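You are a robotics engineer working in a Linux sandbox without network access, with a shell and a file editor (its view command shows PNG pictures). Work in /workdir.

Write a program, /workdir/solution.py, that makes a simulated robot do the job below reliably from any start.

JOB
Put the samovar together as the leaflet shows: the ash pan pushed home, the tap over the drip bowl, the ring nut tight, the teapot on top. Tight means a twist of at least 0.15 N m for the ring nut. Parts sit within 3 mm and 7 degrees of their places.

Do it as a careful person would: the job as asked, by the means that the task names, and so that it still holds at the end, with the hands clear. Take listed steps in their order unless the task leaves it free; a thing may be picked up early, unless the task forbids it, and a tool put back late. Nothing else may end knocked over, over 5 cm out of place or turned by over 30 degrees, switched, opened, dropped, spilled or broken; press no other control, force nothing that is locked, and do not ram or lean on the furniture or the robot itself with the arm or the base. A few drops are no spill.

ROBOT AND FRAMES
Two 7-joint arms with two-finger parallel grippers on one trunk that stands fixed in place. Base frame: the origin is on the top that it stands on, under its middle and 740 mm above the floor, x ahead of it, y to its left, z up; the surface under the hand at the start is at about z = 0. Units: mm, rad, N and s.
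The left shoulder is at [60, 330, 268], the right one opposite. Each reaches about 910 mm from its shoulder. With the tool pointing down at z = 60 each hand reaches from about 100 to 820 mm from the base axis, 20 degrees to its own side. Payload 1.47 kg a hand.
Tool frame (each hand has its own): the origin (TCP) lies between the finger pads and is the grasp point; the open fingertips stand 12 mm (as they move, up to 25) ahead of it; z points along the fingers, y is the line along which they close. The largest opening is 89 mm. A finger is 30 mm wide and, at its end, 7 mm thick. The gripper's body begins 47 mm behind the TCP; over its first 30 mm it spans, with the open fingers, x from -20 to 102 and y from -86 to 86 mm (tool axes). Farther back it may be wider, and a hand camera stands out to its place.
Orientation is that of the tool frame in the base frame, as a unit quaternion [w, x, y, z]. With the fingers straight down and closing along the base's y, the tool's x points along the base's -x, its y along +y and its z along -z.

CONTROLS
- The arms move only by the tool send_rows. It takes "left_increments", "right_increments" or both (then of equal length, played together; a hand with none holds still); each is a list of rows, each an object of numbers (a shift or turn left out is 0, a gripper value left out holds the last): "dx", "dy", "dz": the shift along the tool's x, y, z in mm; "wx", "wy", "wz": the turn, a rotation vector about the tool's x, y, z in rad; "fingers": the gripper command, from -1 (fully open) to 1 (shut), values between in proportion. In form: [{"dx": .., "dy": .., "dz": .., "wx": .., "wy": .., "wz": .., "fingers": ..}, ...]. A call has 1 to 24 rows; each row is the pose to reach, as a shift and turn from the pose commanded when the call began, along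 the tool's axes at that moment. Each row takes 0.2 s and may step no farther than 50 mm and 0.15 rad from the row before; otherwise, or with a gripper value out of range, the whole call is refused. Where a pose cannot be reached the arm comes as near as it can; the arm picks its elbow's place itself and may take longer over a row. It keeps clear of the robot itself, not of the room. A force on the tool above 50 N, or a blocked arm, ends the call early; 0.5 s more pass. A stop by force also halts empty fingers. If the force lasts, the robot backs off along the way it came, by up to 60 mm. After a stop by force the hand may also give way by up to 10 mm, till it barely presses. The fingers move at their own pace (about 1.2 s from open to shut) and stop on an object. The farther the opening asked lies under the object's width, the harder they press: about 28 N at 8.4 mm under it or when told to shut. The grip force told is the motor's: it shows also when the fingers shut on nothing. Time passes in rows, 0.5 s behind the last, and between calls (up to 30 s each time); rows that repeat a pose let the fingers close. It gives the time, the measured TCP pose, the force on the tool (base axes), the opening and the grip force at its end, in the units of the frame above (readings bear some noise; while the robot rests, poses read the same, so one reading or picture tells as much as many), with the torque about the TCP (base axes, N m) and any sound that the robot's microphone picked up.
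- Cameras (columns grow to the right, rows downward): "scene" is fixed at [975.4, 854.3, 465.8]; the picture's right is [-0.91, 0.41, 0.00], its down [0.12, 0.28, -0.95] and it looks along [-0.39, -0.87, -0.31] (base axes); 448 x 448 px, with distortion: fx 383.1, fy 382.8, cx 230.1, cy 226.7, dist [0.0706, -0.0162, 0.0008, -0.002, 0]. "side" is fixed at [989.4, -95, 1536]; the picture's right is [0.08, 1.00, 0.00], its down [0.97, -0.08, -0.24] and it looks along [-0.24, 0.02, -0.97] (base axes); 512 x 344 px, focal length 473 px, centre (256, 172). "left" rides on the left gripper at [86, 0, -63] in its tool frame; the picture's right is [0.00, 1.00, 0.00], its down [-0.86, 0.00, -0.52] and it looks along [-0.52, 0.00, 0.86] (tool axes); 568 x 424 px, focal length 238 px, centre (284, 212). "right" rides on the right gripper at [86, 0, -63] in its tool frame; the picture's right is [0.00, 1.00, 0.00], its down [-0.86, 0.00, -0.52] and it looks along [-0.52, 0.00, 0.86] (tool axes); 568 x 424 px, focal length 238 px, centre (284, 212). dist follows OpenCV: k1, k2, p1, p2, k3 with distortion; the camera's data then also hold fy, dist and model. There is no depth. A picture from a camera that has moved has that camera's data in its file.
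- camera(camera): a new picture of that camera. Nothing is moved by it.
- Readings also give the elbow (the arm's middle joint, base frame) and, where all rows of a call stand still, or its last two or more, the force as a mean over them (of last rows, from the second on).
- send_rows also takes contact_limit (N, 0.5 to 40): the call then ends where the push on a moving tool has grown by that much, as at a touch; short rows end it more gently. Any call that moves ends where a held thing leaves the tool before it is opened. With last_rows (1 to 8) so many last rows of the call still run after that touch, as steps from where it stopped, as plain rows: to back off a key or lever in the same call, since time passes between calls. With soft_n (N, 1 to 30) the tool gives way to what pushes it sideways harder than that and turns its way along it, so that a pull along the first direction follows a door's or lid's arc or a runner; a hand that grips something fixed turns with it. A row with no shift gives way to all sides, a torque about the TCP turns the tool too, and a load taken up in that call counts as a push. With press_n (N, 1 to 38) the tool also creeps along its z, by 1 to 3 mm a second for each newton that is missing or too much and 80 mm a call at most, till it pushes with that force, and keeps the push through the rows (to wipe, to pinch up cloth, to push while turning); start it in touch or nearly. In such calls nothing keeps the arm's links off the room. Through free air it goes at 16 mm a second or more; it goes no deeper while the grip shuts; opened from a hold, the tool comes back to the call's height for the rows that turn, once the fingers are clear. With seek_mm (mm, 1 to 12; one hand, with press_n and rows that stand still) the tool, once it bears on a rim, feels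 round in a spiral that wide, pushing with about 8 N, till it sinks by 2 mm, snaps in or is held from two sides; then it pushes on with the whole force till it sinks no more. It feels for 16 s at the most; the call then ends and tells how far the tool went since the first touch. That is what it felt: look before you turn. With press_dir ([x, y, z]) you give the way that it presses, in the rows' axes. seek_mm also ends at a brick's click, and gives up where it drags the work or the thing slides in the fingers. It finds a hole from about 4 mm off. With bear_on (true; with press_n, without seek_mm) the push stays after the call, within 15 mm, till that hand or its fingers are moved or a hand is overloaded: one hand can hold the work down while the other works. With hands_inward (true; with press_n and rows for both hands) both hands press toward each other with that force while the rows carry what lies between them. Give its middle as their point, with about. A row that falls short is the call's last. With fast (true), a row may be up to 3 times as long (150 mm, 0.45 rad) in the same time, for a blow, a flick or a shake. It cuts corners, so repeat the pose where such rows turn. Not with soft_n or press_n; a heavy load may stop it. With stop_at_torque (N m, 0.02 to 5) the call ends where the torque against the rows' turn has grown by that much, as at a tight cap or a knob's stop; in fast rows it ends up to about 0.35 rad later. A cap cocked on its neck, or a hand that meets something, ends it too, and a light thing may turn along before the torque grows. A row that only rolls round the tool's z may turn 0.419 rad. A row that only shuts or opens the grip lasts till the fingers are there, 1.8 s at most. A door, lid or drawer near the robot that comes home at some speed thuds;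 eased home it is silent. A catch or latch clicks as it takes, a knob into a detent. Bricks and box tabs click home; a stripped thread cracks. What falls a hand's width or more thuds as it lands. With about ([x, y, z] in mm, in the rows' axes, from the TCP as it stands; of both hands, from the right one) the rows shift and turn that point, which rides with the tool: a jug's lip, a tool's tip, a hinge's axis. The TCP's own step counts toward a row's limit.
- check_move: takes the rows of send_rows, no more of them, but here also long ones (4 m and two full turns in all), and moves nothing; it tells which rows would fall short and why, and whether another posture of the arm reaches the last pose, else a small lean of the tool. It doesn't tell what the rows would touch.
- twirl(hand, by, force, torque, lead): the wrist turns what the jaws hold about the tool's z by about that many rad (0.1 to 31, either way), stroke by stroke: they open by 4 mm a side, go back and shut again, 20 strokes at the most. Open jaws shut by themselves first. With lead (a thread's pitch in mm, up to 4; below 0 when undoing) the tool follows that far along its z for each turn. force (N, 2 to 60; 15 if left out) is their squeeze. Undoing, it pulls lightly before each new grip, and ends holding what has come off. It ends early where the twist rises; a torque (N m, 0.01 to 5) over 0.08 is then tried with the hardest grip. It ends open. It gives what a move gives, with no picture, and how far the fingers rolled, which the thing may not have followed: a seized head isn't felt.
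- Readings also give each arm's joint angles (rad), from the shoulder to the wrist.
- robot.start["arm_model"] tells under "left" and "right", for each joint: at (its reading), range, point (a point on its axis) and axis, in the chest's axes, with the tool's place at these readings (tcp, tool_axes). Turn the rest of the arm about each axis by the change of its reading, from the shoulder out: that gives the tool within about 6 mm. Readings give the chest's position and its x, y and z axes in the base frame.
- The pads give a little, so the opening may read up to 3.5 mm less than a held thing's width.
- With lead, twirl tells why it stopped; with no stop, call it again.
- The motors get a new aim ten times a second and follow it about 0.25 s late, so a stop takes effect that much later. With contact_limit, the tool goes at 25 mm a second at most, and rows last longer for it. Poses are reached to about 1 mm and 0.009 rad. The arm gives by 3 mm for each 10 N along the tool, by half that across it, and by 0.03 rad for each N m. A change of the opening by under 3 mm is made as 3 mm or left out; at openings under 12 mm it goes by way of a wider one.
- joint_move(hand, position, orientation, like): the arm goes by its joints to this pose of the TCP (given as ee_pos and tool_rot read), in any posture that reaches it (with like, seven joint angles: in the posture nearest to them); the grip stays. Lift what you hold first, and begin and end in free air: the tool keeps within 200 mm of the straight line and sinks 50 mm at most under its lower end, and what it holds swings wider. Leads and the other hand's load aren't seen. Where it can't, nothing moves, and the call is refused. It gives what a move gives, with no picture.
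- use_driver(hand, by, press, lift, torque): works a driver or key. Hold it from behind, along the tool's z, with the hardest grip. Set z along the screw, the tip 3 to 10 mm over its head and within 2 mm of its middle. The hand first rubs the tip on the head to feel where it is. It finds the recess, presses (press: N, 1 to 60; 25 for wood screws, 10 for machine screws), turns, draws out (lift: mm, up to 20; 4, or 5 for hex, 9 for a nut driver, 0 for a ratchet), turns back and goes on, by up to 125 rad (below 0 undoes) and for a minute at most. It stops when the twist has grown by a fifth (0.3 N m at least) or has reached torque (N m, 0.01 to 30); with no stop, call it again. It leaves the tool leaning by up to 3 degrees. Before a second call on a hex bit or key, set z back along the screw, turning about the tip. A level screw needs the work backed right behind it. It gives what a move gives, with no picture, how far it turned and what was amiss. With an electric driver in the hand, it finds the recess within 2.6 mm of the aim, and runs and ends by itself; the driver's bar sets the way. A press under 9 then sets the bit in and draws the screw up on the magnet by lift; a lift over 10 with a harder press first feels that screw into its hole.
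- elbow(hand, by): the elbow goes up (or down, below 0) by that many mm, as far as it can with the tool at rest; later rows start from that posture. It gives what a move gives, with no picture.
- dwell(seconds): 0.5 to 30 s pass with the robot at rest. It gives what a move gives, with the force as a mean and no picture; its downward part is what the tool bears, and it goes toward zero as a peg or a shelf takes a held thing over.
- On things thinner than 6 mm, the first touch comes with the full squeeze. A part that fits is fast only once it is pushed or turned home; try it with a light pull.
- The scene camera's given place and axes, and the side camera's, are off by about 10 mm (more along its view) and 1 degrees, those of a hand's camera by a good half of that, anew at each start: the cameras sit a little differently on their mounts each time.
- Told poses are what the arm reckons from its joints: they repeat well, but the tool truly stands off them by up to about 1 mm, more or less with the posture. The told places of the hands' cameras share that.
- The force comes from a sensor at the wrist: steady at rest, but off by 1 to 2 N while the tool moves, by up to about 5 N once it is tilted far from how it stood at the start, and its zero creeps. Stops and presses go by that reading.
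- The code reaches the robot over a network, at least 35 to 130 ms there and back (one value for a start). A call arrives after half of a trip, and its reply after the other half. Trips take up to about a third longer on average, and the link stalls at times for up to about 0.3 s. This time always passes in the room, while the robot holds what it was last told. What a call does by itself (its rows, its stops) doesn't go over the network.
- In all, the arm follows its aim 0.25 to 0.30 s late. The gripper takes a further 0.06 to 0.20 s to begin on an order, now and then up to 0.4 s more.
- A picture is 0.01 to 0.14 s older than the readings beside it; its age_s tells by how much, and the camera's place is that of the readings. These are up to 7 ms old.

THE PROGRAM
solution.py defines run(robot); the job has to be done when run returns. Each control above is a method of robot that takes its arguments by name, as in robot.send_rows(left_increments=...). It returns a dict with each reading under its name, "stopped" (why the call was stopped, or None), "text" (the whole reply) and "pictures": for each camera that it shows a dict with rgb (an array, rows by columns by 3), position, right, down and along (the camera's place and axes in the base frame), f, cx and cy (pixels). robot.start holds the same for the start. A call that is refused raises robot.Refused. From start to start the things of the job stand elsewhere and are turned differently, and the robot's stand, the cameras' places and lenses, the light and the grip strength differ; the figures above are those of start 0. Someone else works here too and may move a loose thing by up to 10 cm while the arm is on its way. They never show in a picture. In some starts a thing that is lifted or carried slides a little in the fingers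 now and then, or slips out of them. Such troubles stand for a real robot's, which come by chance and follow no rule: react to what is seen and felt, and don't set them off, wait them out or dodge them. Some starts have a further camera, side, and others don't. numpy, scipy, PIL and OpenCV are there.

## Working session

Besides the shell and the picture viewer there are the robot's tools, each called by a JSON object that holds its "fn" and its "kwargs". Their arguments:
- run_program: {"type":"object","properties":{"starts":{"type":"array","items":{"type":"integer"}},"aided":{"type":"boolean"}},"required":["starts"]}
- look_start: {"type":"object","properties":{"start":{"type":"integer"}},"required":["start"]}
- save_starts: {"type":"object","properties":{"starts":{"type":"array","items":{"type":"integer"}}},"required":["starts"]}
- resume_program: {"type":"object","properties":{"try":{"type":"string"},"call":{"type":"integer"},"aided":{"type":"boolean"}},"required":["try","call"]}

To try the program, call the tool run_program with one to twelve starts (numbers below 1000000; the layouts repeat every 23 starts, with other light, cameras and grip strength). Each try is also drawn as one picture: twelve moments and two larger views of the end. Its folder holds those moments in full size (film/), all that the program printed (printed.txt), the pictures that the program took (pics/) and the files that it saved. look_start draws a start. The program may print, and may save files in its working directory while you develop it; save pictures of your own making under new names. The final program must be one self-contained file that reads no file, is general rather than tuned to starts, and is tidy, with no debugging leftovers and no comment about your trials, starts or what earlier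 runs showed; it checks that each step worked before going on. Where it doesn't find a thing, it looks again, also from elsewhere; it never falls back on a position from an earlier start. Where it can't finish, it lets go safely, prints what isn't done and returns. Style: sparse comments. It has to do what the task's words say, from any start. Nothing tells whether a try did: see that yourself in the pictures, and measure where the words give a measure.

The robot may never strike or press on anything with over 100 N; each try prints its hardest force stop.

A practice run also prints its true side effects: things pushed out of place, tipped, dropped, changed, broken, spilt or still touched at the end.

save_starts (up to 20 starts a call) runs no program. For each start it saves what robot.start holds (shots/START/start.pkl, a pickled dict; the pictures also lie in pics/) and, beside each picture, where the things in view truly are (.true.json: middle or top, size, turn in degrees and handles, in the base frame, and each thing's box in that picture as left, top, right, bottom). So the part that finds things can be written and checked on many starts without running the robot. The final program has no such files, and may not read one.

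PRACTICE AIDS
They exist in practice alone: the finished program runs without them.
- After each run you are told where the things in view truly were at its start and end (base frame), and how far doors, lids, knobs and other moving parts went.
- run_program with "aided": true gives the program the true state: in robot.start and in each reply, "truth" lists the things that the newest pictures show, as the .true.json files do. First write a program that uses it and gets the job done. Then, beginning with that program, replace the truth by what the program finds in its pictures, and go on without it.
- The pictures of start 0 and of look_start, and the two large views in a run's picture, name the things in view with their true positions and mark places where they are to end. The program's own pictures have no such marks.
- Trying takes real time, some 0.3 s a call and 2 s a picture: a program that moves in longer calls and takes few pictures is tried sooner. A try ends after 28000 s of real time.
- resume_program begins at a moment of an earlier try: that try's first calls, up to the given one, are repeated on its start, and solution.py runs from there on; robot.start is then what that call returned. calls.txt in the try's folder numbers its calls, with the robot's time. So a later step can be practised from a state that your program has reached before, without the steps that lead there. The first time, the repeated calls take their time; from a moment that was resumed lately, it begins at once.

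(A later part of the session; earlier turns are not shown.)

```bash
cd /workdir; cat src/c_parts.py src/d_see.py
```

```text
# ---------------------------------------------------------------- gripper

WIDEST = 88.7
MOUNT = frame([86.35, 0, -63.2], about_y(-.5437) @ about_z(np.pi / 2))


def linkage(width):
    sin = (width / 2 - 8.94) / 55
    return sin, np.sqrt(1 - sin ** 2)


def fingertip(width):
    return 55 * linkage(width)[1] - 30


def gripper_balls(width):
    """The gripper as balls (x, y, z, radius) in the tool frame."""
    (sin, cos), tip = linkage(width), fingertip(width)
    side = [(x, width / 2 + 4, tip - z, 4) for x in (-12, -4, 4, 12) for z in (4, 11, 18)]
    side += [(x, width / 2 + 6.5, tip - z, 6.5) for x in (-10, 0, 10) for z in (26, 36)]
    side += [(x, y + along * sin + out * cos, z + along * cos - out * sin, 9) for x in (-7, 7)
             for y, z, along, out in ((20, -76, 55, 0), (20, -76, 35, 0), (35, -91, 55, 0), (35, -91, 47, 16),
                                      (35, -91, 28, 14))]
    side += [(0, 10, -67, 21), (0, 31, -67, 21), (0, 22, -95, 31), (0, 16, -125, 37)]
    camera = [(86, 0, -63, 19), (72, 0, -77, 9), (60, 0, -89, 9), (48, 0, -102, 9)]
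    return np.r_[side, np.multiply(side, [1, -1, 1, 1]), camera]


def gripper_corners(width):
    """Corner points of the blocks that stand in the hand camera's picture."""
    tip = fingertip(width)
    blocks = [((-15, 18), (0, 8), (-30, 0)), ((-15, 18), (0, 14), (-45, -18)), ((-15, 12), (0, 30), (-70, -42))]
    corners = [np.array(list(product(*block))) + [0, width / 2, tip] for block in blocks]
    body = np.array(list(product((-22, 22), (-55, 55), (-60, -45))), float)
    return corners + [c * [1, -1, 1] for c in corners] + [body]


def pinches(point, depth, width, headings, pitches):
    """Tool poses that take a band of that depth, with the fingers reaching down to `point`."""
    pad = np.array(list(product(np.linspace(-16, 16, 33), [0], fingertip(width) - np.arange(36))))
    poses = []
    for heading, pitch in product(rad(headings), rad(pitches)):
        R = hand_axes(heading, pitch)
        p = pad @ R.T
        low = p[:, 2].min()
        poses.append(frame(np.subtract(point, [*p[p[:, 2] < low + depth, :2].mean(0), low]), R))
    return poses


# ---------------------------------------------------------------- parts

ROUND = 24
SIDEWAYS = frame(R=[[0, 0, 1], [1, 0, 0], [0, 1, 0]])
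PITCHES = (-30, -15, 0, 15, 30, 45, 60)


class Part:
    """A thing on the table. A loose part belongs `at` a point of the part it goes `on`, coming from `entry`."""

    def __init__(self, name, shape, turns=ROUND, on=None, at=(0, 0, 0), entry=(0, 0, 0), grips=(), width=0,
                 gape=22, squeeze=10, margin=4, stiffness=1, drop=0, sight=None):
        self.name, self.shape, self.turns = name, shape, turns
        self.on, self.at, self.entry = on, np.array(at, float), np.array(entry, float)
        self.grips, self.width, self.opening = np.array(grips), width, min(width + gape, WIDEST)
        self.squeeze, self.margin, self.drop = squeeze, margin, drop
        self.sight = shape.centre if sight is None else sight
        self.awkward = stiffness * np.array([2.5 * np.arctan2(G[2, 0], -G[2, 2]) ** 2 for G in grips])
        self.pose = None
        cells = np.unique((shape.skin // (4 + shape.radius / 10)).astype(int), axis=0, return_index=True)[1]
        self.balls = np.c_[shape.skin[cells], np.full(len(cells), 2)]

    def twins(self, T):
        return np.array([T @ upright((0, 0, 0), 2 * np.pi * k / self.turns) for k in range(self.turns)])

    def centre(self):
        return apply(self.pose, self.shape.centre)

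    def home(self):
        return upright(apply(self.on.pose, self.at), yaw_of(self.on.pose))

    def lead_in(self):
        """Where the hand lets go of it, and the way from there back to where it is free."""
        home = self.home()
        return raised(home, self.drop), home[:3, :3] @ self.entry - self.drop * UP


def make_base():
    half = [(-54.5, 58), (-51, 66.5), (-42.5, 70), (56, 70), (132, 41), (140, 29.5)]
    return Part('samovar base', Shape(
        brass=[Prism(half + [(x, -y) for x, y in half[::-1]], 0, 7.5), box(-39, 39, -39, 39, 40.5, 44),
               box(31.5, 35.5, -36, 36, 7.5, 40.5), box(-35.5, -31.5, -36, 36, 7.5, 40.5),
               box(-31.5, 31.5, -36, -33, 7.5, 40.5, False), tube(0, 27, 44, 75, drawn=False),
               tube(0, 35.5, 75, 80), tube(22, 24.5, 7.5, 9.5, x=103.3)],
        copper=[tube(17.5, 20, 80, 256)]), turns=1, margin=1, sight=(30, 0, 90))


def make_tank(base):
    bar = [(0, -28.5), (6, -28.5), (8.2, -12), (8.2, 12), (6, 28.5), (0, 28.5)]
    wall = [(22.5, 0), (36, 0), (55, 25), (64, 50), (64, 118), (59.5, 118), (59.5, 50), (52, 26), (37, 9), (22.5, 9)]
    tap = [(0, 10), (4.2, 10), (5.2, 20), (9, 23), (9, 48.5), (7, 48.5), (5, 24), (0, 24)]
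    stays = [rod((19 * x, 59 * y, 92), (24 * x, 98 * y, 96.5), 3) for x, y in product((-1, 1), repeat=2)]
    grips = [upright((0, 0, 0), a) @ G for a in np.arange(24) * np.pi / 12
             for G in pinches((61.7, 0, 88), 30, 4.5, (90, -90), (30, 45, 60))]
    return Part('samovar tank', Shape(
        brass=[Lathe(wall), Lathe(tap, frame([99, 0, 0])), rod((58, 0, 34), (91, 0, 34), 5), *stays],
        dark=[Lathe(bar, frame([0, y, 96.5]) @ SIDEWAYS) for y in (-98, 98)]),
        turns=1, on=base, at=(0, 0, 88), entry=(0, 0, 168), grips=grips, width=4.5, gape=20)


def make_teapot(crown):
    body = [(0, 0), (30.5, 0), (30.5, 3), (40, 15), (46.5, 31), (43, 47), (31, 58), (27, 59.5), (27, 66), (23, 66),
            (23, 58), (40, 40), (38, 18), (26, 5), (0, 5)]
    loop = [(0, 40, 50.5), (0, 65, 52), (0, 72, 38), (0, 65, 27), (0, 42, 22)]
    return Part('teapot', Shape(china=[
        Lathe(body), rod((0, -42, 25), (0, -60, 40), 7, 5.5), rod((0, -60, 40), (0, -72, 61.5), 5.5, 4),
        *(rod(a, b, 4.5) for a, b in zip(loop, loop[1:]))]),
        turns=1, on=crown, at=(0, 0, 33), entry=(0, 0, 7), width=54,
        grips=pinches((0, 0, 60), 6, 54, range(0, 360, 15), PITCHES))


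def make_parts():
    """The base and the loose parts in the leaflet's order."""
    base = make_base()
    pan = Part('ash pan', Shape(
        black=[box(-28, 28, -32.5, 33, 0, 24)], brass=[box(-33.5, 33.5, 33, 36, 0, 33.5), box(-5, 5, 36, 58, 3, 6)],
        dark=[Lathe([(0, 7), (7.3, 7), (7.3, 27.5), (5, 30), (0, 30)], frame([0, 58.5, 0]))]),
        turns=1, on=base, at=(0, 3, 7.5), entry=(0, 69, 0), width=14.5, gape=20,
        grips=pinches((0, 66, 10), 18, 14.5, (90, -90), (-22, -15, -9, -4, 4, 9, 15, 30))
        + pinches((0, 58.5, 10), 18, 14.5, (75, 90, 105, -75, -90, -105), PITCHES))
    bowl = Part('drip bowl', Shape(copper=[Lathe(
        [(0, 0), (20.5, 0), (20.5, 5), (27, 14), (28.5, 32), (26, 32), (25.5, 14), (17.5, 3.5), (0, 3.5)])]),
        on=base, at=(103.3, 0, 7.5), entry=(0, 0, 3), width=57, grips=pinches((0, 0, 16), 16, 57, [0], PITCHES))
    ring = Part('sealing ring', Shape(rubber=[tube(21.3, 30, 0, 8)]), on=base, at=(0, 0, 80), entry=(0, 0, 176),
                width=60, squeeze=2, drop=150, grips=pinches((0, 0, 1), 7, 60, [0], PITCHES))
    tank = make_tank(base)
    head = [(4.5, 27), (11.8, 39.5), (11.8, 42.5), (2.8, 52)]
    key = Part('tap key', Shape(
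        brass=[Lathe([(0, 0), (4.5, 0), (6.5, 24), (7.5, 24), (7.5, 27), (0, 27)])],
        dark=[Prism(head + [(-y, z) for y, z in head[::-1]], -3, 3, SIDEWAYS)]),
        turns=2, on=tank, at=(99, 0, 24.5), entry=(0, 0, 24), width=6, gape=18, drop=6,
        grips=pinches((0, 0, 39), 11, 6, [90], PITCHES))
    knob = [(0, 10), (7.2, 10), (7.2, 28), (5.5, 29.5), (0, 29.5)]
    lid = Part('tank lid', Shape(
        brass=[Lathe([(57, 0), (59, 0), (59, 5.5), (65, 5.5), (65, 8), (34, 18), (30, 22), (21.5, 22), (21.5, 17),
                      (57, 5)])], dark=[Lathe(knob, frame([0, y, 0])) for y in (-52, 52)]),
        turns=2, on=tank, at=(0, 0, 112.5), entry=(0, 0, 50), width=14.4, gape=14,
        grips=pinches((0, 52, 19), 10, 14.4, (0, 180), PITCHES))
    nut = Part('ring nut', Shape(copper=[tube(20.8, 27.8, 0, 18)]), on=base, at=(0, 0, 222), entry=(0, 0, 34),
               width=55.5, grips=pinches((0, 0, 5), 13, 55.5, [0], PITCHES))
    crown = Part('crown', Shape(brass=[Lathe(
        [(21.7, 0), (24.8, 0), (24.8, 21), (37, 32), (37.8, 40), (35, 40), (33, 33), (23.8, 33), (21.7, 24)])]),
        on=base, at=(0, 0, 240), entry=(0, 0, 16), width=75.5, grips=pinches((0, 0, 24), 16, 75.5, [0], PITCHES))
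    teapot = make_teapot(crown)
    infuser = Part('infuser', Shape(steel=[Lathe(
        [(0, 0), (19.5, 0), (22, 36), (27, 36), (27, 46), (22.5, 46), (18.8, 1.5), (0, 1.5)])]),
        on=teapot, at=(0, 0, 30), entry=(0, 0, 36), width=54, grips=pinches((0, 0, 37), 9, 54, [0], PITCHES))
    cap = Part('teapot lid', Shape(
        china=[Lathe([(0, 0), (20, 0), (20, 7), (26.8, 7), (26.8, 10), (18, 17), (5, 23), (0, 23)])],
        brass=[Lathe([(0, 23), (3, 23), (3, 25), (7, 30), (7, 37), (1.5, 43), (0, 43)])]),
        on=infuser, at=(0, 0, 39), entry=(0, 0, 7), width=14, grips=pinches((0, 0, 25), 12, 14, [0], PITCHES))
    return base, [pan, bowl, ring, tank, key, lid, nut, crown, teapot, infuser, cap]


def make_fixtures():
    board = Part('board', Shape(25, wood=[box(-165, 165, -430, 430, 0, 12)]), turns=2, margin=0)
    leaflet = Part('leaflet', Shape(25, paper=[
        Prism([(-96, 0), (96, 0), (0, 265)], -210, 210, upright((0, 0, 0), np.pi / 2) @ SIDEWAYS)]), turns=2, margin=8)
    return board, leaflet


# ---------------------------------------------------------------- pictures

def blur(image, sigma):
    return cv2.GaussianBlur(image, (0, 0), sigma)


def sample(image, u):
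    flat = u.reshape(-1, 2).astype(np.float32)
    grid = np.resize(flat, (len(flat) // 1024 + 1, 1024, 2))
    found = cv2.remap(image, grid, None, cv2.INTER_LINEAR).reshape((-1,) + image.shape[2:])
    return found[:len(flat)].reshape(u.shape[:-1] + image.shape[2:])


def across(u, ahead):
    return unit(ahead - u)[..., ::-1] * [1, -1]


class View:
    """A picture with its camera's pose; `cover` lists corner points of what blocks its sight."""

    def __init__(self, picture, pose, cover=()):
        self.eye, self.back = pose[:3, 3], inv(pose)
        self.focal, self.middle = picture['f'], np.array([picture['cx'], picture['cy']]) - .5
        self.rgb = blur(picture['rgb'].astype(np.float32), .6)
        self.open = np.zeros(self.rgb.shape[:2], np.float32)
        self.open[3:-3, 3:-3] = 1
        for corners in cover:
            cv2.fillConvexPoly(self.open, cv2.convexHull(self.project(corners).round().astype(np.int32)), 0)
        self.open = cv2.erode(self.open, np.ones((5, 5)))
        grey = self.rgb.mean(2)
        mixed = np.dstack([grey, blur(self.rgb @ np.float32([[1, 0], [-1, .8], [0, -.8]]), .7)])
        scale = self.open[..., None] / 8 / (blur(grey, 3)[..., None] + 30)
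        gx, gy = cv2.Sobel(mixed, -1, 1, 0) * scale, cv2.Sobel(mixed, -1, 0, 1) * scale
        self.tensor = np.dstack([(gx * gx).sum(2), (gx * gy).sum(2), (gy * gy).sum(2)])

    def project(self, p):
        c = apply(self.back, p)
        return c[..., :2] / np.maximum(c[..., 2:], 1) * self.focal + self.middle

    def shows(self, p):
        return (sample(self.open, self.project(p)) > .99) & (apply(self.back, p)[..., 2] > 10)

    def contrast(self, u, n):
        """How much more the picture changes along n than across it."""
        J = sample(self.tensor, u)
        along = J[..., 0] * n[..., 0] ** 2 + 2 * J[..., 1] * n[..., 0] * n[..., 1] + J[..., 2] * n[..., 1] ** 2
        return np.maximum(np.sqrt(abs(along)) - 1.5 * np.sqrt(abs(J[..., 0] + J[..., 2] - along)), 0)

    def edges(self, p, tangent, blurred):
        """For model edge points: image normals, offsets to the picture's edges and how sure these are."""
        u = self.project(p)
        n = across(u, self.project(p + .1 * tangent))
        steps = int(5 * blurred) + 4
        offset = np.arange(-steps, steps + 1) * .5
        e = self.contrast(u[:, None] + offset[:, None] * n[:, None], n[:, None])
        before, here, after = e[:, :-2], e[:, 1:-1], e[:, 2:]
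        offset = offset[1:-1] + .25 * ((after - before) / np.maximum(2 * here - before - after, 1e-6)).clip(-1, 1)
        pull = ((here > before) & (here >= after)) * here ** 2 / (here ** 2 + .025 ** 2)
        pull = pull * np.exp(-.5 * (offset / blurred) ** 2)
        share = pull ** 2 / ((pull ** 2).sum(1, keepdims=True) + 1e-9)
        return n, (share * offset).sum(1), pull.max(1)

    def outline(self, shape, T, others=()):
        step = np.clip(3 * norm(apply(T, shape.centre) - self.eye) / self.focal, 1.5, 6)
        p, tangent, weight = shape.outline(apply(inv(T), self.eye), step)
        p, tangent = apply(T, p), tangent @ T[:3, :3].T
        seen = self.shows(p)
        for other, pose in others:
            back = inv(pose)
            seen[seen] = ~other.hides(apply(back, p[seen] + .6 * unit(self.eye - p[seen])), apply(back, self.eye))
        return apply(inv(T), p[seen]), tangent[seen] @ T[:3, :3], weight[seen]


def fit(shape, T, views, others=(), give=(20, 20, 20, .3, .3, .5), blurs=(3, 2, 1.3, .8)):
    """Move the pose T, which is known to within `give`, onto the pictures' edges; also tells the match."""
    start, stiff, match = T, 1 / np.square(give), 0
    for blurred in blurs:
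        outlines = [view.outline(shape, T, others) for view in views]
        for _ in range(4):
            centre = apply(T, shape.centre)
            away = np.r_[centre - apply(start, shape.centre), turn_of(T[:3, :3] @ start[:3, :3].T)]
            H, b, found, total = np.diag(stiff), -stiff * away, 0, 5
            for view, (p, tangent, weight) in zip(views, outlines):
                if len(p):
                    p = apply(T, p)
                    n, offset, sure = view.edges(p, tangent @ T[:3, :3].T, blurred)
                    c = apply(view.back, p)
                    g = np.c_[n, -(n * c[:, :2]).sum(1) / c[:, 2]] * view.focal / c[:, 2:] @ view.back[:3, :3]
                    J = np.c_[g, np.cross(p - centre, g)]
                    w = weight * sure / (2 * blurred ** 2 + 2)
                    H, b = H + J.T * w @ J, b + J.T @ (w * offset)
                    found, total = found + weight @ sure, total + weight.sum()
            step = 1.3 * np.linalg.solve(H, b)
            T, match = frame(centre + step[:3], turn(step[3:])) @ frame(-centre) @ T, found / total
    return T, match
```

```bash
cd /workdir; cat src/e_plan.py src/f_hand.py
```

```text
# ---------------------------------------------------------------- planning

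FAR = 30.
BACK = 70
HOVER = 22


def carried(T, balls):
    return np.einsum('nab,kb->nka', T[:, :3, :3], balls[:, :3]) + T[:, None, :3, 3]


def backed(T, distance):
    return shifted(T, -distance * T[..., :3, 2])


def raised(T, height):
    return shifted(T, height * UP)


def strain(q):
    """How near postures come to stretched, singular or limited ones."""
    return (6 * (1 - q[..., 3]).clip(0) + .25 * abs(q[..., 4]) + 5 * (.4 - abs(q[..., 5])).clip(0)
            + .05 * abs(q[..., 6]) + (abs(q[..., 6]) - 2.5).clip(0))


class Planner:
    """Chooses grips, viewpoints and paths that keep clear of everything whose pose is known."""

    def __init__(self, hands, things):
        self.hands, self.things = hands, things

    def known(self, *but):
        return [t for t in self.things if t.pose is not None and t not in but]

    def room(self, hand, q, width, things, target=None, load=None):
        """For each posture its spare room to each thing, to the table and to the other arm."""
        T, grip = hand.arm.pose(q), gripper_balls(width)
        p = np.concatenate([hand.arm.balls(q), carried(T, grip)], 1)
        r = np.r_[hand.arm.radii, grip[:, 3]]
        other = self.hands[hand is self.hands[0]]
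        p2 = np.r_[other.arm.balls(other.q)[0], apply(other.pose, [(20, 0, -70), (0, 0, -20)])]
        gaps = [(norm(p[:, r > 15, None] - p2, axis=3) - r[r > 15, None] - np.r_[other.arm.radii, 95, 65])
                .min((1, 2)) - 20, (p[..., 2] - r - np.where(r > 15, 24, 0)).min(1)]
        if load:
            p, r = np.concatenate([p, carried(T @ hand.held, load.balls)], 1), np.r_[r, load.balls[:, 3]]
        for thing in things:
            local, gap = apply(inv(thing.pose), p), np.full(p.shape[:2], FAR)
            near = within(local, thing.shape.bounds, r + FAR)
            if near.any():
                radii = np.broadcast_to(r, near.shape)[near]
                gap[near] = thing.shape.distance(local[near], radii + FAR) - radii
            gaps.append(gap.min(1) - (-1 if thing is target else thing.margin))
        return np.array(gaps).T.clip(None, FAR - 10)

    def rate(self, hand, legs, target=None):
        """Costs of alternative ways through legs of (poses, width, things); also the postures at the first leg."""
        first, ok = hand.arm.solve(legs[0][0])
        live = np.flatnonzero(ok)
        q, worst = first[live], np.zeros(len(live))
        for T, width, things in legs:
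            if len(live):
                step, ok = hand.arm.solve(T[live], q)
                gaps = self.room(hand, step, width, things, target)
                ok &= (abs(step - q).max(1) < 1.2) & (gaps.min(1) > 0)
                worst = np.maximum(worst, strain(step) + (6 / (gaps.clip(0) + 3) - 6 / (FAR - 7)).sum(1))
                live, q, worst = live[ok], step[ok], worst[ok]
        cost = np.full(len(first), np.inf)
        cost[live] = worst
        return cost, first

    def rate_takes(self, hand, part, T):
        legs = [(backed(T, d), part.opening, self.known()) for d in (0, 15, 32, 50, BACK)]
        return self.rate(hand, legs + [(raised(T, z), part.width, self.known(part)) for z in (25, 60)], part)[0]

    def rate_puts(self, hand, part, T, entry):
        things = self.known(part)
        legs = [(backed(T, d), part.width + 10, things) for d in (0, 20, 45, BACK)]
        legs += [(shifted(T, t * entry), part.width, things) for t in np.arange(1, 0, -25 / (norm(entry) + 1))[::-1]]
        return self.rate(hand, legs + [(raised(shifted(T, entry), HOVER), part.width, things)])[0]

    def takes(self, hand, part):
        """Tool poses (twin, grip) that take the part where it lies, and their costs."""
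        T = part.twins(part.pose)[:, None] @ part.grips
        return T, self.rate_takes(hand, part, T.reshape(-1, 4, 4)).reshape(T.shape[:2]) + part.awkward

    def puts(self, hand, part, place, entry, grips):
        """The part's poses at `place` (twin), and the costs (twin, grip) of putting it there."""
        twins = part.twins(place)
        T = twins[:, None] @ grips
        return twins, self.rate_puts(hand, part, T.reshape(-1, 4, 4), entry).reshape(T.shape[:2])

    def transfer(self, part, place, entry, takes=None):
        """The cheapest (cost, hand, tool pose) that takes the part so that it can be put at `place`."""
        best = np.inf, None, None
        for hand, (T, cost) in zip(self.hands, takes or [self.takes(hand, part) for hand in self.hands]):
            usable = np.isfinite(cost).any(0)
            if usable.any():
                cost = cost[:, usable] + self.puts(hand, part, place, entry, part.grips[usable])[1].min(0)
                if cost.min() < best[0]:
                    best = cost.min(), hand, T[:, usable].reshape(-1, 4, 4)[cost.argmin()]
        return best

    def viewpoint(self, hand, target, distance, part=None, besides=()):
        """The cheapest (cost, posture) for a picture of the target from a direction unlike `besides`."""
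        R = np.array([hand_axes(rad(h), rad(p)) for h in range(0, 360, 30) for p in (-12, 3, 18, 45, 60, 72)])
        sight = R @ unit(MOUNT[:3, :3] @ [0, -.15, 1])
        eye = target - distance * sight
        T = np.array([frame(e - r @ MOUNT[:3, 3], r) for e, r in zip(eye, R)])
        q, ok = hand.arm.solve(T)
        cost = strain(q) + .4 * abs(q - hand.q).max(1) + 6 * (sight[:, 2] + .85).clip(0)
        for other in besides:
            cost += 30 * (sight @ unit(target - other) - .78).clip(0)
        for thing in self.known(part):
            back = inv(thing.pose)
            for k in np.flatnonzero(ok):
                spots = target + 20 * ring_points(1, 0, np.arange(5) * 1.26) - 25 * sight[k]
                cost[k] += 5 * thing.shape.hides(apply(back, spots), apply(back, eye[k])).mean()
        ok[ok] = self.room(hand, q[ok], hand.width, self.known()).min(1) > 16
        cost[~ok] = np.inf
        return cost.min(), q[cost.argmin()]

    def route(self, hand, goal):
        """Postures that lead to the goal by straight moves of the joints, or None."""
        things, load = self.known(hand.load), hand.load
        ends = hand.arm.pose([hand.q, goal])
        stops, seeds = [], []
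        for T, q in zip(ends, (hand.q, goal)):
            inward = unit((hand.arm.shoulder - T[:3, 3]) * [1, 1, 0])
            for lift, pull in product((70, 150, 250, 360), (0, 90, 200)):
                stops.append(shifted(T, lift * UP + pull * inward))
                seeds.append(q)
        q, ok = hand.arm.solve(stops, np.array(seeds))
        nodes = np.r_[[hand.q, goal], q[ok & (np.array(stops)[:, 2, 3] < 700)]]
        spare = self.room(hand, nodes, hand.width, things, load=load).min(1)
        cost = 1 + abs(nodes[:, None] - nodes).max(2) + .1 * norm(nodes[:, None] - nodes, axis=2)
        blocked = np.r_[False, False, spare[2:] < 15]
        cost[blocked], cost[:, blocked] = np.inf, np.inf
        while True:
            length, before = dijkstra(cost, indices=1, return_predecessors=True)
            if not np.isfinite(length[0]):
                return None
            path = [0]
            while path[-1] != 1:
                path.append(before[path[-1]])
            for a, b in zip(path, path[1:]):
                if not self.passable(hand, nodes[a], nodes[b], spare[[a, b]], things):
                    cost[a, b] = cost[b, a] = np.inf
                    break
            else:
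                return nodes[path[1:]]

    def passable(self, hand, a, b, spare, things):
        t = np.linspace(0, 1, int(25 * abs(b - a).sum() ** .7) + 6)[:, None]
        q = a + t * (b - a)
        T = hand.arm.pose(q)
        p = T[:, :3, 3]
        stray = norm(p - p[0] - t * (p[-1] - p[0]), axis=1).max()
        if stray > 170 or p[:, 2].min() < min(p[[0, -1], 2]) - 35 or p[:, 0].min() < min(230, *p[[0, -1], 0]) - 1:
            return False
        if hand.load:
            lean = np.arccos((T @ hand.held)[:, 2, 2].clip(-1, 1))
            if lean.max() > max(lean[[0, -1]]) + .4:
                return False
        need = np.min([15 + 0 * t[:, 0], spare[0] - 1 + .25 * norm(p - p[0], axis=1),
                       spare[1] - 1 + .25 * norm(p - p[-1], axis=1)], 0)
        return bool((self.room(hand, q, hand.width, things, load=hand.load).min(1) >= need).all())


# ---------------------------------------------------------------- hands

class Setback(Exception):
    """A step didn't work out."""


# edges of one open finger in the tool frame: from, to, samples, dark side
FINGER_EDGES = [((-13.3, -44.35, 3.9), (-13.3, -44.35, -23.2), 14, 1),
                ((3.1, -44.35, 9.85), (-12.8, -44.35, 9.85), 8, 1),
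                ((16.23, -48.8, 9.68), (16.23, -47.2, 9.68), 3, 1),
                ((17.22, -50.89, 8.75), (17.22, -51.1, -4.9), 5, -1),
                ((9.63, -57.62, -9.65), (9.52, -57.81, -26.05), 9, -1),
                ((9.61, -63.87, -35.18), (10.31, -73.06, -45.17), 10, -1)]


def camera_mount(pictures):
    """The hand camera's true pose on the gripper, from pictures of the open fingers."""
    edges = [(np.add(a, t * np.subtract(b, a)) * [1, m, 1], np.subtract(b, a) * [1, m, 1] / 100, dark * m)
             for a, b, count, dark in FINGER_EDGES for m in (1, -1) for t in spread(count, 1)]
    p, tangent, dark = map(np.array, zip(*edges))
    focal, middle = pictures[0]['f'], np.array([pictures[0]['cx'], pictures[0]['cy']]) - .5
    greys = [blur(picture['rgb'].astype(np.float32).mean(2), .6) for picture in pictures]
    shade = blur(np.median(greys, 0), 1.5)

    def mount(x):
        return MOUNT @ frame(x[:3], turn(x[3:6] / 100))

    def project(x, points):
        c = apply(inv(mount(x)), points)
        return c[:, :2] / c[:, 2:] * focal + middle

    def outward(x):
        u = project(x, p)
        return u, across(u, project(x, p + tangent)) * dark[:, None]

    def stands_out(x):
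        u, n = outward(x)
        inner, outer = sample(shade, u - 3 * n), sample(shade, u + 3 * n)
        return np.mean((outer - inner) / (outer + inner + 10) * (outer > 0))

    x = max(np.random.default_rng(0).normal(size=(2000, 7)) * [4.5, 4.5, 5.5, .3, .3, .3, 0], key=stands_out)
    for reach in (10, 6, 4, 2.5, 2):
        u, n = outward(x)
        offset, i, seen = np.arange(-reach - 1, reach + 1.1, .5), np.arange(len(u)), []
        for grey in greys:
            profile = sample(grey, u[:, None] + offset[:, None] * n[:, None])
            rise = profile[:, 2:] - profile[:, :-2]
            k = (rise * np.exp(-(profile[:, :-2] - 90).clip(0) / 30))[:, 1:-1].argmax(1) + 1
            k = (k + (rise[i, k + 1] > rise[i, k])).clip(1, rise.shape[1] - 2)
            a, b, c = rise[i, k - 1], rise[i, k], rise[i, k + 1]
            peak = offset[k + 1] + .25 * ((c - a) / np.maximum(2 * b - a - c, 1e-3)).clip(-2, 2)
            sure = (b > 8) & (b >= a) & (b >= c) & (u[:, 1] < len(grey) - 4)
            seen.append((p[sure], (u + n * peak[:, None])[sure], n[sure]))
        points, pixels, normals = map(np.concatenate, zip(*seen))
        x = least_squares(lambda x: np.r_[((project(x, points) - pixels) * normals).sum(1) + x[6],
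                                          x * [.05, .05, .05, .5, .5, .5, 3]],
                          x, loss='soft_l1' if reach > 3 else 'cauchy', f_scale=reach / 8).x
    return mount(x)


class Hand:
    """One arm with its gripper and camera. `load` is the part it holds, `held` that part's pose in the tool."""

    def __init__(self, robot, name):
        self.robot, self.name = robot, name
        chest = frame(robot.start['chest position'], np.transpose(robot.start['chest axes']))
        self.arm = Arm(robot.start['arm_model'][name], chest)
        self.mount, self.load, self.held = MOUNT, None, None
        self.read(robot.start)
        self.aim = self.pose[:3, :3]

    def read(self, reply):
        w, x, y, z = reply[self.name + '_tool_rot']
        self.pose = frame(reply[self.name + '_ee_pos'], Rotation.from_quat([x, y, z, w]).as_matrix())
        self.q, self.force = np.array(reply[self.name + '_joint angles']), np.array(reply[self.name + '_force'])
        self.width = min(max(reply[self.name + '_width'], 0), WIDEST)
        return reply

    def rows(self, rows, **options):
        return self.read(self.robot.send_rows(**{self.name + '_increments': rows}, **options))

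    def move(self, T, pace=20, **options):
        """Go straight to the pose; tells whether it got there unstopped."""
        shift = self.aim.T @ (T[:3, 3] - self.pose[:3, 3])
        twist = self.aim.T @ turn_of(T[:3, :3] @ self.pose[:3, :3].T)
        count = int(min(max(norm(shift) / pace, norm(twist) / .08), 22)) + 1
        keys = 'dx', 'dy', 'dz', 'wx', 'wy', 'wz'
        rows = [dict(zip(keys, (np.r_[shift, twist] * (k + 1) / count).tolist())) for k in range(count)]
        stopped = self.rows(rows + rows[-1:], **options)['stopped']
        self.aim = self.aim @ turn(twist)
        if norm(turn_of(self.aim.T @ self.pose[:3, :3])) > .03:
            self.aim = self.pose[:3, :3]
        return not stopped

    def jump(self, q):
        T = self.arm.pose(q)[0]
        x, y, z, w = Rotation.from_matrix(T[:3, :3]).as_quat().tolist()
        reply = self.read(self.robot.joint_move(hand=self.name, position=T[:3, 3].tolist(),
                                                orientation=[w, x, y, z], like=q.tolist()))
        self.aim = self.pose[:3, :3] if reply['stopped'] else T[:3, :3]
        return not reply['stopped']

    def grip(self, width):
        self.rows([{'fingers': float(np.clip(1 - 2 * width / WIDEST, -1, 1))}] * 2)

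    def picture(self):
        """A picture and the tool's pose with it."""
        picture = self.robot.camera(camera=self.name)['pictures'][self.name]
        u, _, v = np.linalg.svd(np.transpose([picture['right'], picture['down'], picture['along']]))
        self.pose = frame(picture['position'], u @ v) @ inv(MOUNT)
        return picture, self.pose

    def view(self, picture, pose):
        return View(picture, pose @ self.mount, [apply(pose, c) for c in gripper_corners(self.width)])

    def look(self):
        return self.view(*self.picture())
```

```bash
cd /workdir; cat src/h_job.py devtail.py t1.py vw.py lg.sh offl.py
```

```text
# ---------------------------------------------------------------- the job

FREE = 10, 10, 10, .3, .3, .3
LEVEL = 5, 5, .7, .003, .003, .1
GOOD = .3


class Job:
    def __init__(self, robot):
        self.robot = robot
        self.hands = [Hand(robot, name) for name in HANDS]
        self.base, self.parts = make_parts()
        self.board, self.leaflet = make_fixtures()
        self.plan = Planner(self.hands, [self.board, self.leaflet, self.base] + self.parts)

    # moving

    def go(self, hand, q):
        path = self.plan.route(hand, q)
        if path is None:
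            raise Setback('no clear way for the arm')
        for stop in path:
            if not hand.jump(stop):
                raise Setback('the arm was stopped on its way')

    def go_to(self, hand, T):
        q, ok = hand.arm.solve(T)
        if not ok[0]:
            raise Setback('out of reach')
        self.go(hand, q[0])

    def rest(self, hand):
        return frame(hand.arm.shoulder + [250, np.copysign(130, hand.arm.shoulder[1]), 250], hand_axes(0, 0))

    def park(self, hand):
        if norm(hand.pose[:3, 3] - self.rest(hand)[:3, 3]) > 20:
            self.go_to(hand, self.rest(hand))

    def use(self, hand):
        self.park(self.hands[hand is self.hands[0]])
        return hand

    def imagine_parked(self, choose):
        """Run a planning function as if both arms were parked."""
        actual = [(hand.q, hand.pose) for hand in self.hands]
        for hand in self.hands:
            hand.pose = self.rest(hand)
            hand.q = hand.arm.solve(hand.pose)[0][0]
        try:
            return choose()
        finally:
            for hand, state in zip(self.hands, actual):
                hand.q, hand.pose = state

    # seeing

    def others(self, part):
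        return [(t.shape, t.pose) for t in self.plan.known(part, self.board)]

    def refit(self, part, views, give=FREE, start=None, **options):
        return fit(part.shape, part.pose if start is None else start, views, self.others(part), give, **options)

    def views_of(self, part, hand, count=2):
        views = []
        target = apply(part.pose, part.sight)
        for _ in range(count):
            for distance in 130 + 1.3 * part.shape.radius + np.array([0, 60, 130]):
                cost, q = self.plan.viewpoint(hand, target, distance, part, [v.eye for v in views])
                if cost < 8:
                    break
            if np.isfinite(cost):
                self.go(hand, q)
                views.append(hand.look())
        return views

    def settle(self, part, views):
        """Fit a loose part, and stand it level where it nearly is."""
        T, match = self.refit(part, views)
        floor = 12 * (T[2, 3] > 6)
        if tilt_of(T) < .07 and abs(T[2, 3] - floor) < 3:
            T, match = self.refit(part, views, LEVEL, upright([*T[:2, 3], floor], yaw_of(T)), blurs=(1.3, .8))
        return T, match

    def inspect(self, part, hand):
        views = self.views_of(part, hand)
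        T, match = self.settle(part, views)
        if match < GOOD:
            raise Setback(f'the {part.name} is not where it was')
        part.pose = T
        return views

    # taking

    def take(self, part, hand, T, views):
        G = inv(part.pose) @ T
        self.go_to(hand, backed(T, BACK))
        hand.grip(part.opening)
        pose, match = self.settle(part, views + [hand.look()])
        if match < GOOD or norm(pose[:3, 3] - part.pose[:3, 3]) > 4:
            raise Setback(f'the {part.name} has moved')
        part.pose = pose
        T = pose @ G
        if not (hand.move(backed(T, 35), contact_limit=8) and hand.move(T, 5, contact_limit=6)):
            hand.move(backed(T, BACK))
            raise Setback(f'the fingers met something at the {part.name}')
        hand.grip(part.width - part.squeeze)
        if abs(hand.width - part.width + 1.5) > 4:
            hand.grip(part.opening)
            hand.move(backed(T, BACK))
            raise Setback(f'the grip missed the {part.name}')
        hand.load, hand.held = part, inv(hand.pose) @ pose
        hand.held[1, 3] -= (hand.held @ G)[1, 3]
        hand.move(raised(hand.pose, 15), 5)
        hand.move(raised(hand.pose, 45), 12)
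        self.check_load(hand, hand.look())

    def check_load(self, hand, view):
        part = hand.load
        T, match = self.refit(part, [view], (2, 2, 2, .08, .08, .08), hand.pose @ hand.held, blurs=(5, 3, 2, 1.3, .8))
        if match < GOOD:
            raise Setback(f'the {part.name} slipped')
        hand.held, part.pose = inv(hand.pose) @ T, T

    # putting

    def put(self, hand):
        part, parent = hand.load, hand.load.on
        twins, cost = self.plan.puts(hand, part, *part.lead_in(), inv(hand.held)[None])
        if not np.isfinite(cost.min()):
            raise Setback(f'the {part.name} cannot be put with this grip')
        twin = cost.argmin()

        def tool(t, height=0):
            place, entry = part.lead_in()
            return raised(shifted(part.twins(place)[twin], t * entry), height) @ inv(hand.held)

        self.go_to(hand, tool(1, HOVER))
        for height in (HOVER, 8):
            hand.move(tool(1, height), 8)
            view = hand.look()
            self.check_load(hand, view)
            T, match = self.refit(parent, [view], (3, 3, .3, .002, .002, .02), blurs=(2, 1.3, .8))
            if match > GOOD:
                parent.pose = T
        if part.entry[2] == 0:
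            hand.move(tool(1, 1.5), 4, contact_limit=5)
            hand.move(tool(-.03, 1.5), 5, contact_limit=6)
        else:
            hand.move(tool(1, 2), 5, contact_limit=5)
            hand.move(tool(0, 0 if part.drop else -3), 10, contact_limit=6)
        self.let_go(hand)

    def let_go(self, hand):
        part = hand.load
        part.pose = hand.pose @ hand.held
        hand.grip(part.width + 10)
        hand.load = None
        hand.move(backed(hand.pose, 25), 8)
        hand.move(backed(hand.pose, BACK - 25))

    def tighten(self, nut, hand):
        T = np.array([nut.pose @ G for G in pinches((0, 0, 6), 12, nut.width, range(0, 360, 30), [0])])
        cost = self.plan.rate_takes(hand, nut, T)
        T = T[cost.argmin()]
        self.go_to(hand, backed(T, BACK))
        hand.grip(nut.width + 10)
        hand.move(T, 8, contact_limit=6)
        for _ in range(4):
            reply = hand.read(self.robot.twirl(hand=hand.name, by=25, force=20, torque=.25, lead=3))
            hand.aim = hand.pose[:3, :3]
            if 'tight' in reply['text'] or reply['stopped']:
                break
        hand.move(backed(hand.pose, BACK))

    def mount(self, part):
        _, hand, T = self.imagine_parked(lambda: self.plan.transfer(part, *part.lead_in()))
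        if hand is None:
            raise Setback(f'no grip for the {part.name}')
        views = self.inspect(part, self.use(hand))
        _, other, T = self.imagine_parked(lambda: self.plan.transfer(part, *part.lead_in()))
        self.take(part, self.use(other), T, views)
        self.put(other)
        part.margin = 1
        if part.drop:
            part.pose = part.twins(part.home())[0]
        part.pose, match = self.refit(part, self.views_of(part, other))
        if part.name == 'ring nut':
            self.tighten(part, other)
            part.pose, match = self.refit(part, self.views_of(part, other), start=part.home())


# ---- development only
import pickle,time,functools,traceback
np.set_printoptions(precision=1,suppress=True,linewidth=200)
TN={'samovar base':('samovar base',(42.7,0,128)),'ash pan':('ash pan',(0,16.7,17)),'drip bowl':('drip bowl',(0,0,16)),'sealing ring':('sealing ring',(0,0,4)),'samovar tank':('samovar tank',(22.5,0,59)),'tap key':('tap key',(0,0,26)),'tank lid':('tank lid',(0,0,15)),'ring nut':('ring nut',(0,0,9)),'crown':('samovar crown',(0,0,20)),'teapot':('small teapot',(0,0,33)),'infuser':('tea infuser',(0,0,23)),'teapot lid':('teapot lid',(0,0,21.5)),'leaflet':('samovar leaflet',(0,0,132.5))}
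LOGF=open('log.txt','w'); TRUTH={}; FRESH={}; ST=dict(t=0,n=0,pic=0,job=None); T0=time.time()
def log(*a): print(f"{ST['t']:.0f}s#{ST['n']}",*a,file=LOGF,flush=True)
def tpose(name,t,board=None):
    c=np.array(t['centre'],float); d=0
    if board is not None and t['tilt']>2:
        l=apply(inv(board),c); d=(0 if l[0]>0 else np.pi) if abs(l[0])-165>abs(l[1])-430 else np.sign(l[1])*np.pi/2
    R=turn(rad(t['tilt'])*np.array([-np.sin(d),np.cos(d),0]))@about_z(rad(t['yaw']-90))
    return frame(c-R@TN[name][1],R)
class Proxy:
    def __init__(s,r):
        s.r=r; s.start=r.start; s.Refused=r.Refused
        for t in r.start.get('truth') or []: TRUTH[t['name']]=t
    def __getattr__(s,k):
        def f(**kw):
            ST['n']+=1
            try: r=getattr(s.r,k)(**kw)
            except s.Refused as e: log('  REFUSED',k,e); raise
            ST['t']=r.get('time_s',ST['t'])
            if k=='camera':
                FRESH.clear()
                for t in r.get('truth') or []: TRUTH[t['name']]=FRESH[t['name']]=t
                return r
            h=kw.get('hand') or ('left' if 'left_increments' in kw else 'right'); rows=kw.get(h+'_increments')
            if h+'_ee_pos' in r:
                d=np.array([rows[-1].get(a,0) for a in('dx','dy','dz')]) if rows else ''
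                x=' qerr %.2f'%abs(np.array(r[h+'_joint angles'])-kw['like']).max() if 'like' in kw else ''
                log('  ',h[0],k[:5],d,{a:b for a,b in kw.items() if a not in('hand','position','orientation','like',h+'_increments')} or '','at',np.array(r[h+'_ee_pos']),'F',np.array(r[h+'_force']),'w',r[h+'_width'],r[h+'_grasp_force'],x,r['stopped'] or '',*[l for l in r['text'].split('\n') if 'sound' in l.lower() or 'heard' in l.lower()])
            if k in('twirl',) or 'seek_mm' in kw: log('    TEXT',r['text'][:700].replace('\n',' | '))
            return r
        return f
_view=Hand.view
def view(s,picture,pose):
    v=_view(s,picture,pose); v.id=ST['pic']; ST['pic']+=1; j=ST['job']
    pickle.dump(dict(picture={k:picture[k] for k in('f','cx','cy')},png=cv2.imencode('.png',picture['rgb'])[1],pose=pose,mount=s.mount,width=s.width,hand=s.name,truth=dict(FRESH),call=ST['n'],poses={t.name:t.pose for t in j.plan.things},load=s.load and s.load.name,held=s.held),open(f'view{v.id}.pkl','wb'))
    return v
Hand.view=view
def versus(part,T):
    t=TRUTH.get(TN.get(part.name,[0])[0])
    if not t: return ''
    e=(np.degrees(yaw_of(T))+90-t['yaw']+180/part.turns)%(360/part.turns)-180/part.turns
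    return f"err {apply(T,TN[part.name][1])-t['centre']} tilt {np.degrees(tilt_of(T)):.1f}/{t['tilt']}"+(f" yaw {e:.1f}" if part.turns<ROUND else '')+('' if t['name'] in FRESH else ' (old)')
_refit=Job.refit
def refit(s,part,views,*a,**k):
    T,m=_refit(s,part,views,*a,**k); log('   fit',part.name,[v.id for v in views],f'm={m:.2f}',T[:3,3],versus(part,T)); return T,m
Job.refit=refit
def traced(cls,name):
    f=getattr(cls,name)
    def g(s,*a,**k):
        log(name,*[x.name for x in a if hasattr(x,'name')],f'(real {time.time()-T0:.0f} cpu {time.process_time():.0f})')
        try: return f(s,*a,**k)
        except Setback as e:
            if not hasattr(e,'told'): e.told=1; log('SETBACK',name,e)
            raise
    setattr(cls,name,g)
for n in 'mount take put tighten inspect survey relay search recover'.split():
    if hasattr(Job,n): traced(Job,n)
_init=Job.__init__
def init(s,robot): _init(s,robot); ST['job']=s
Job.__init__=init
def report(job):
    b=TRUTH.get('samovar base')
    for p in job.parts if b else []:
        t=TRUTH.get(TN[p.name][0])
        if t: log('REL',p.name,apply(inv(tpose('samovar base',b)),tpose(p.name,t)[:3,3]),'yaw',t['yaw']-b['yaw'],'tilt',t['tilt'])
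def run(robot):
    robot=Proxy(robot); job=Job(robot)
    d=TRUTH['turkish delight box']['centre']; job.board.pose=frame([d[0]+294,d[1]-285,0])
    for p in [job.base,job.leaflet]+job.parts: p.pose=tpose(p.name,TRUTH[TN[p.name][0]],job.board.pose)
    for h in job.hands:
        pics=[robot.start['pictures'][h.name]]
        job.park(h); pics.append(h.picture()[0]); h.mount=camera_mount(pics); log('mount',(inv(MOUNT)@h.mount)[:3,3])
    for p in job.parts:
        try: job.mount(p)
        except Setback as e:
            print(p.name,e)
            for h in job.hands:
                if h.load: job.let_go(h)
        except Exception: log(traceback.format_exc()); print(traceback.format_exc()[-400:]); break
    for h in job.hands: job.park(h)
    report(job)
import glob,pickle,sys,json,os,time
for f in sorted(glob.glob('/workdir/src/[a-z]_*.py')): exec(compile(open(f).read(),f,'exec'))
np.set_printoptions(precision=1,suppress=True,linewidth=170)
TN={'samovar base':('samovar base',(42.7,0,128)),'ash pan':('ash pan',(0,16.7,17)),'drip bowl':('drip bowl',(0,0,16)),'sealing ring':('sealing ring',(0,0,4)),'samovar tank':('samovar tank',(23.5,0,59)),'tap key':('tap key',(0,0,26)),'tank lid':('tank lid',(0,0,15)),'ring nut':('ring nut',(0,0,9)),'crown':('samovar crown',(0,0,20)),'teapot':('small teapot',(0,0,33)),'infuser':('tea infuser',(0,0,23)),'teapot lid':('teapot lid',(0,0,21.5)),'leaflet':('samovar leaflet',(0,0,132.5))}
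def tpose(name,t,board=None):
    c=np.array(t['centre'],float); d=0
    if board is not None and t['tilt']>2:
        l=apply(inv(board),c); d=(0 if l[0]>0 else np.pi) if abs(l[0])-165>abs(l[1])-430 else np.sign(l[1])*np.pi/2
    R=turn(rad(t['tilt'])*np.array([-np.sin(d),np.cos(d),0]))@about_z(rad(t['yaw']-90))
    return frame(c-R@TN[name][1],R)
_b,_p=make_parts(); PARTS={p.name:p for p in [_b,*_p,*make_fixtures()]}
def P(n): return [p for k,p in PARTS.items() if k==n or k.endswith(' '+n) or (n=='cap' and k=='teapot lid')][0]
def lv(run,i):
    d=pickle.load(open(f'/workdir/runs/{run}/view{i}.pkl','rb')); pic=dict(d['picture'],rgb=cv2.imdecode(d['png'],1))
    v=View(pic,d['pose']@d['mount'],[apply(d['pose'],c) for c in gripper_corners(d['width'])]); v.d=d; v.raw=pic['rgb']; v.id=i; return v
def tp(v,n): p=P(n); return tpose(p.name,v.d['truth'][TN[p.name][0]])
def zoom(v,c,span,over=(),size=400,step=2.5,up=True):
    u=v.project(np.array(c,float)); k=size/(span*v.focal/apply(v.back,c)[2])
    d=v.project(np.array(c,float)+UP)-u; a=-np.pi/2-np.arctan2(d[1],d[0]) if up and norm(d)*norm(v.eye-c)/v.focal>.3 else 0
    A=k*np.array([[np.cos(a),-np.sin(a)],[np.sin(a),np.cos(a)]]); M=np.c_[A,size/2-A@u]
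    im=cv2.warpAffine((255*(v.raw/255)**.7).astype(np.uint8),M,(size,size),flags=cv2.INTER_CUBIC)
    for sh,T in over:
        p,t,w=sh.outline(apply(inv(T),v.eye),step)
        for q,b in zip(v.project(apply(T,p))@A.T+M[:,2],w): cv2.circle(im,(int(q[0]+.5),int(q[1]+.5)),1,(0,255,0) if b==1 else (0,255,255),-1)
    cv2.putText(im,str(getattr(v,'id','')),(3,14),0,.5,(255,0,255)); return im
def sheet(ims,cols=4,fn='/workdir/v/a.png'):
    cols=min(cols,len(ims)); ims=ims+[ims[0]*0]*(-len(ims)%cols); cv2.imwrite(fn,np.vstack([np.hstack(ims[i:i+cols]) for i in range(0,len(ims),cols)])[...,::-1])
#!/bin/bash
# lg.sh run from to : compact log
awk -v a="$2" -v b="$3" '{split($1,x,"#"); n=x[2]+0} n>=a && n<=b' runs/$1/log.txt | grep -v "^[^ ]*    [lr] joint .*qerr [0-9.]* *$" | sed -E "s/ +/ /g; s/\[ /[/g; s/ \]/]/g; s/'contact_limit'/c/; s/send_ //; s/stopped in row ([0-9]+) \([a-z ]+\): (.{25}).*(heard.*)?/STOP\1 \2 \3/; s/\(real.*//; s/samovar //" | cut -c1-${4:-170}
for f in('a_kin','b_geo','c_parts','d_see','e_plan'): exec(open(f'src/{f}.py').read())
import pickle,json,glob,sys,time
np.set_printoptions(precision=2,suppress=True,linewidth=170)
TN={'samovar base':('samovar base',(42.7,0,128)),'ash pan':('ash pan',(0,16.7,17)),'drip bowl':('drip bowl',(0,0,16)),'sealing ring':('sealing ring',(0,0,4)),'samovar tank':('samovar tank',(22.5,0,59)),'tap key':('tap key',(0,0,26)),'tank lid':('tank lid',(0,0,15)),'ring nut':('ring nut',(0,0,9)),'crown':('samovar crown',(0,0,20)),'teapot':('small teapot',(0,0,33)),'infuser':('tea infuser',(0,0,23)),'teapot lid':('teapot lid',(0,0,21.5)),'leaflet':('samovar leaflet',(0,0,132.5))}
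def truths(s):
    T={}
    for f in sorted(glob.glob(f'shots/{s}/pics/*.true.json')):
        for t in json.load(open(f))['things']: T[t['name']]=t
    return T
def tpose(name,t,board=None):
    c=np.array(t['centre'],float); d=0
    if board is not None and t['tilt']>2:
        l=apply(inv(board),c); d=(0 if l[0]>0 else np.pi) if abs(l[0])-165>abs(l[1])-430 else np.sign(l[1])*np.pi/2
    R=turn(rad(t['tilt'])*np.array([-np.sin(d),np.cos(d),0]))@about_z(rad(t['yaw']-90))
    return frame(c-R@TN[name][1],R)
```

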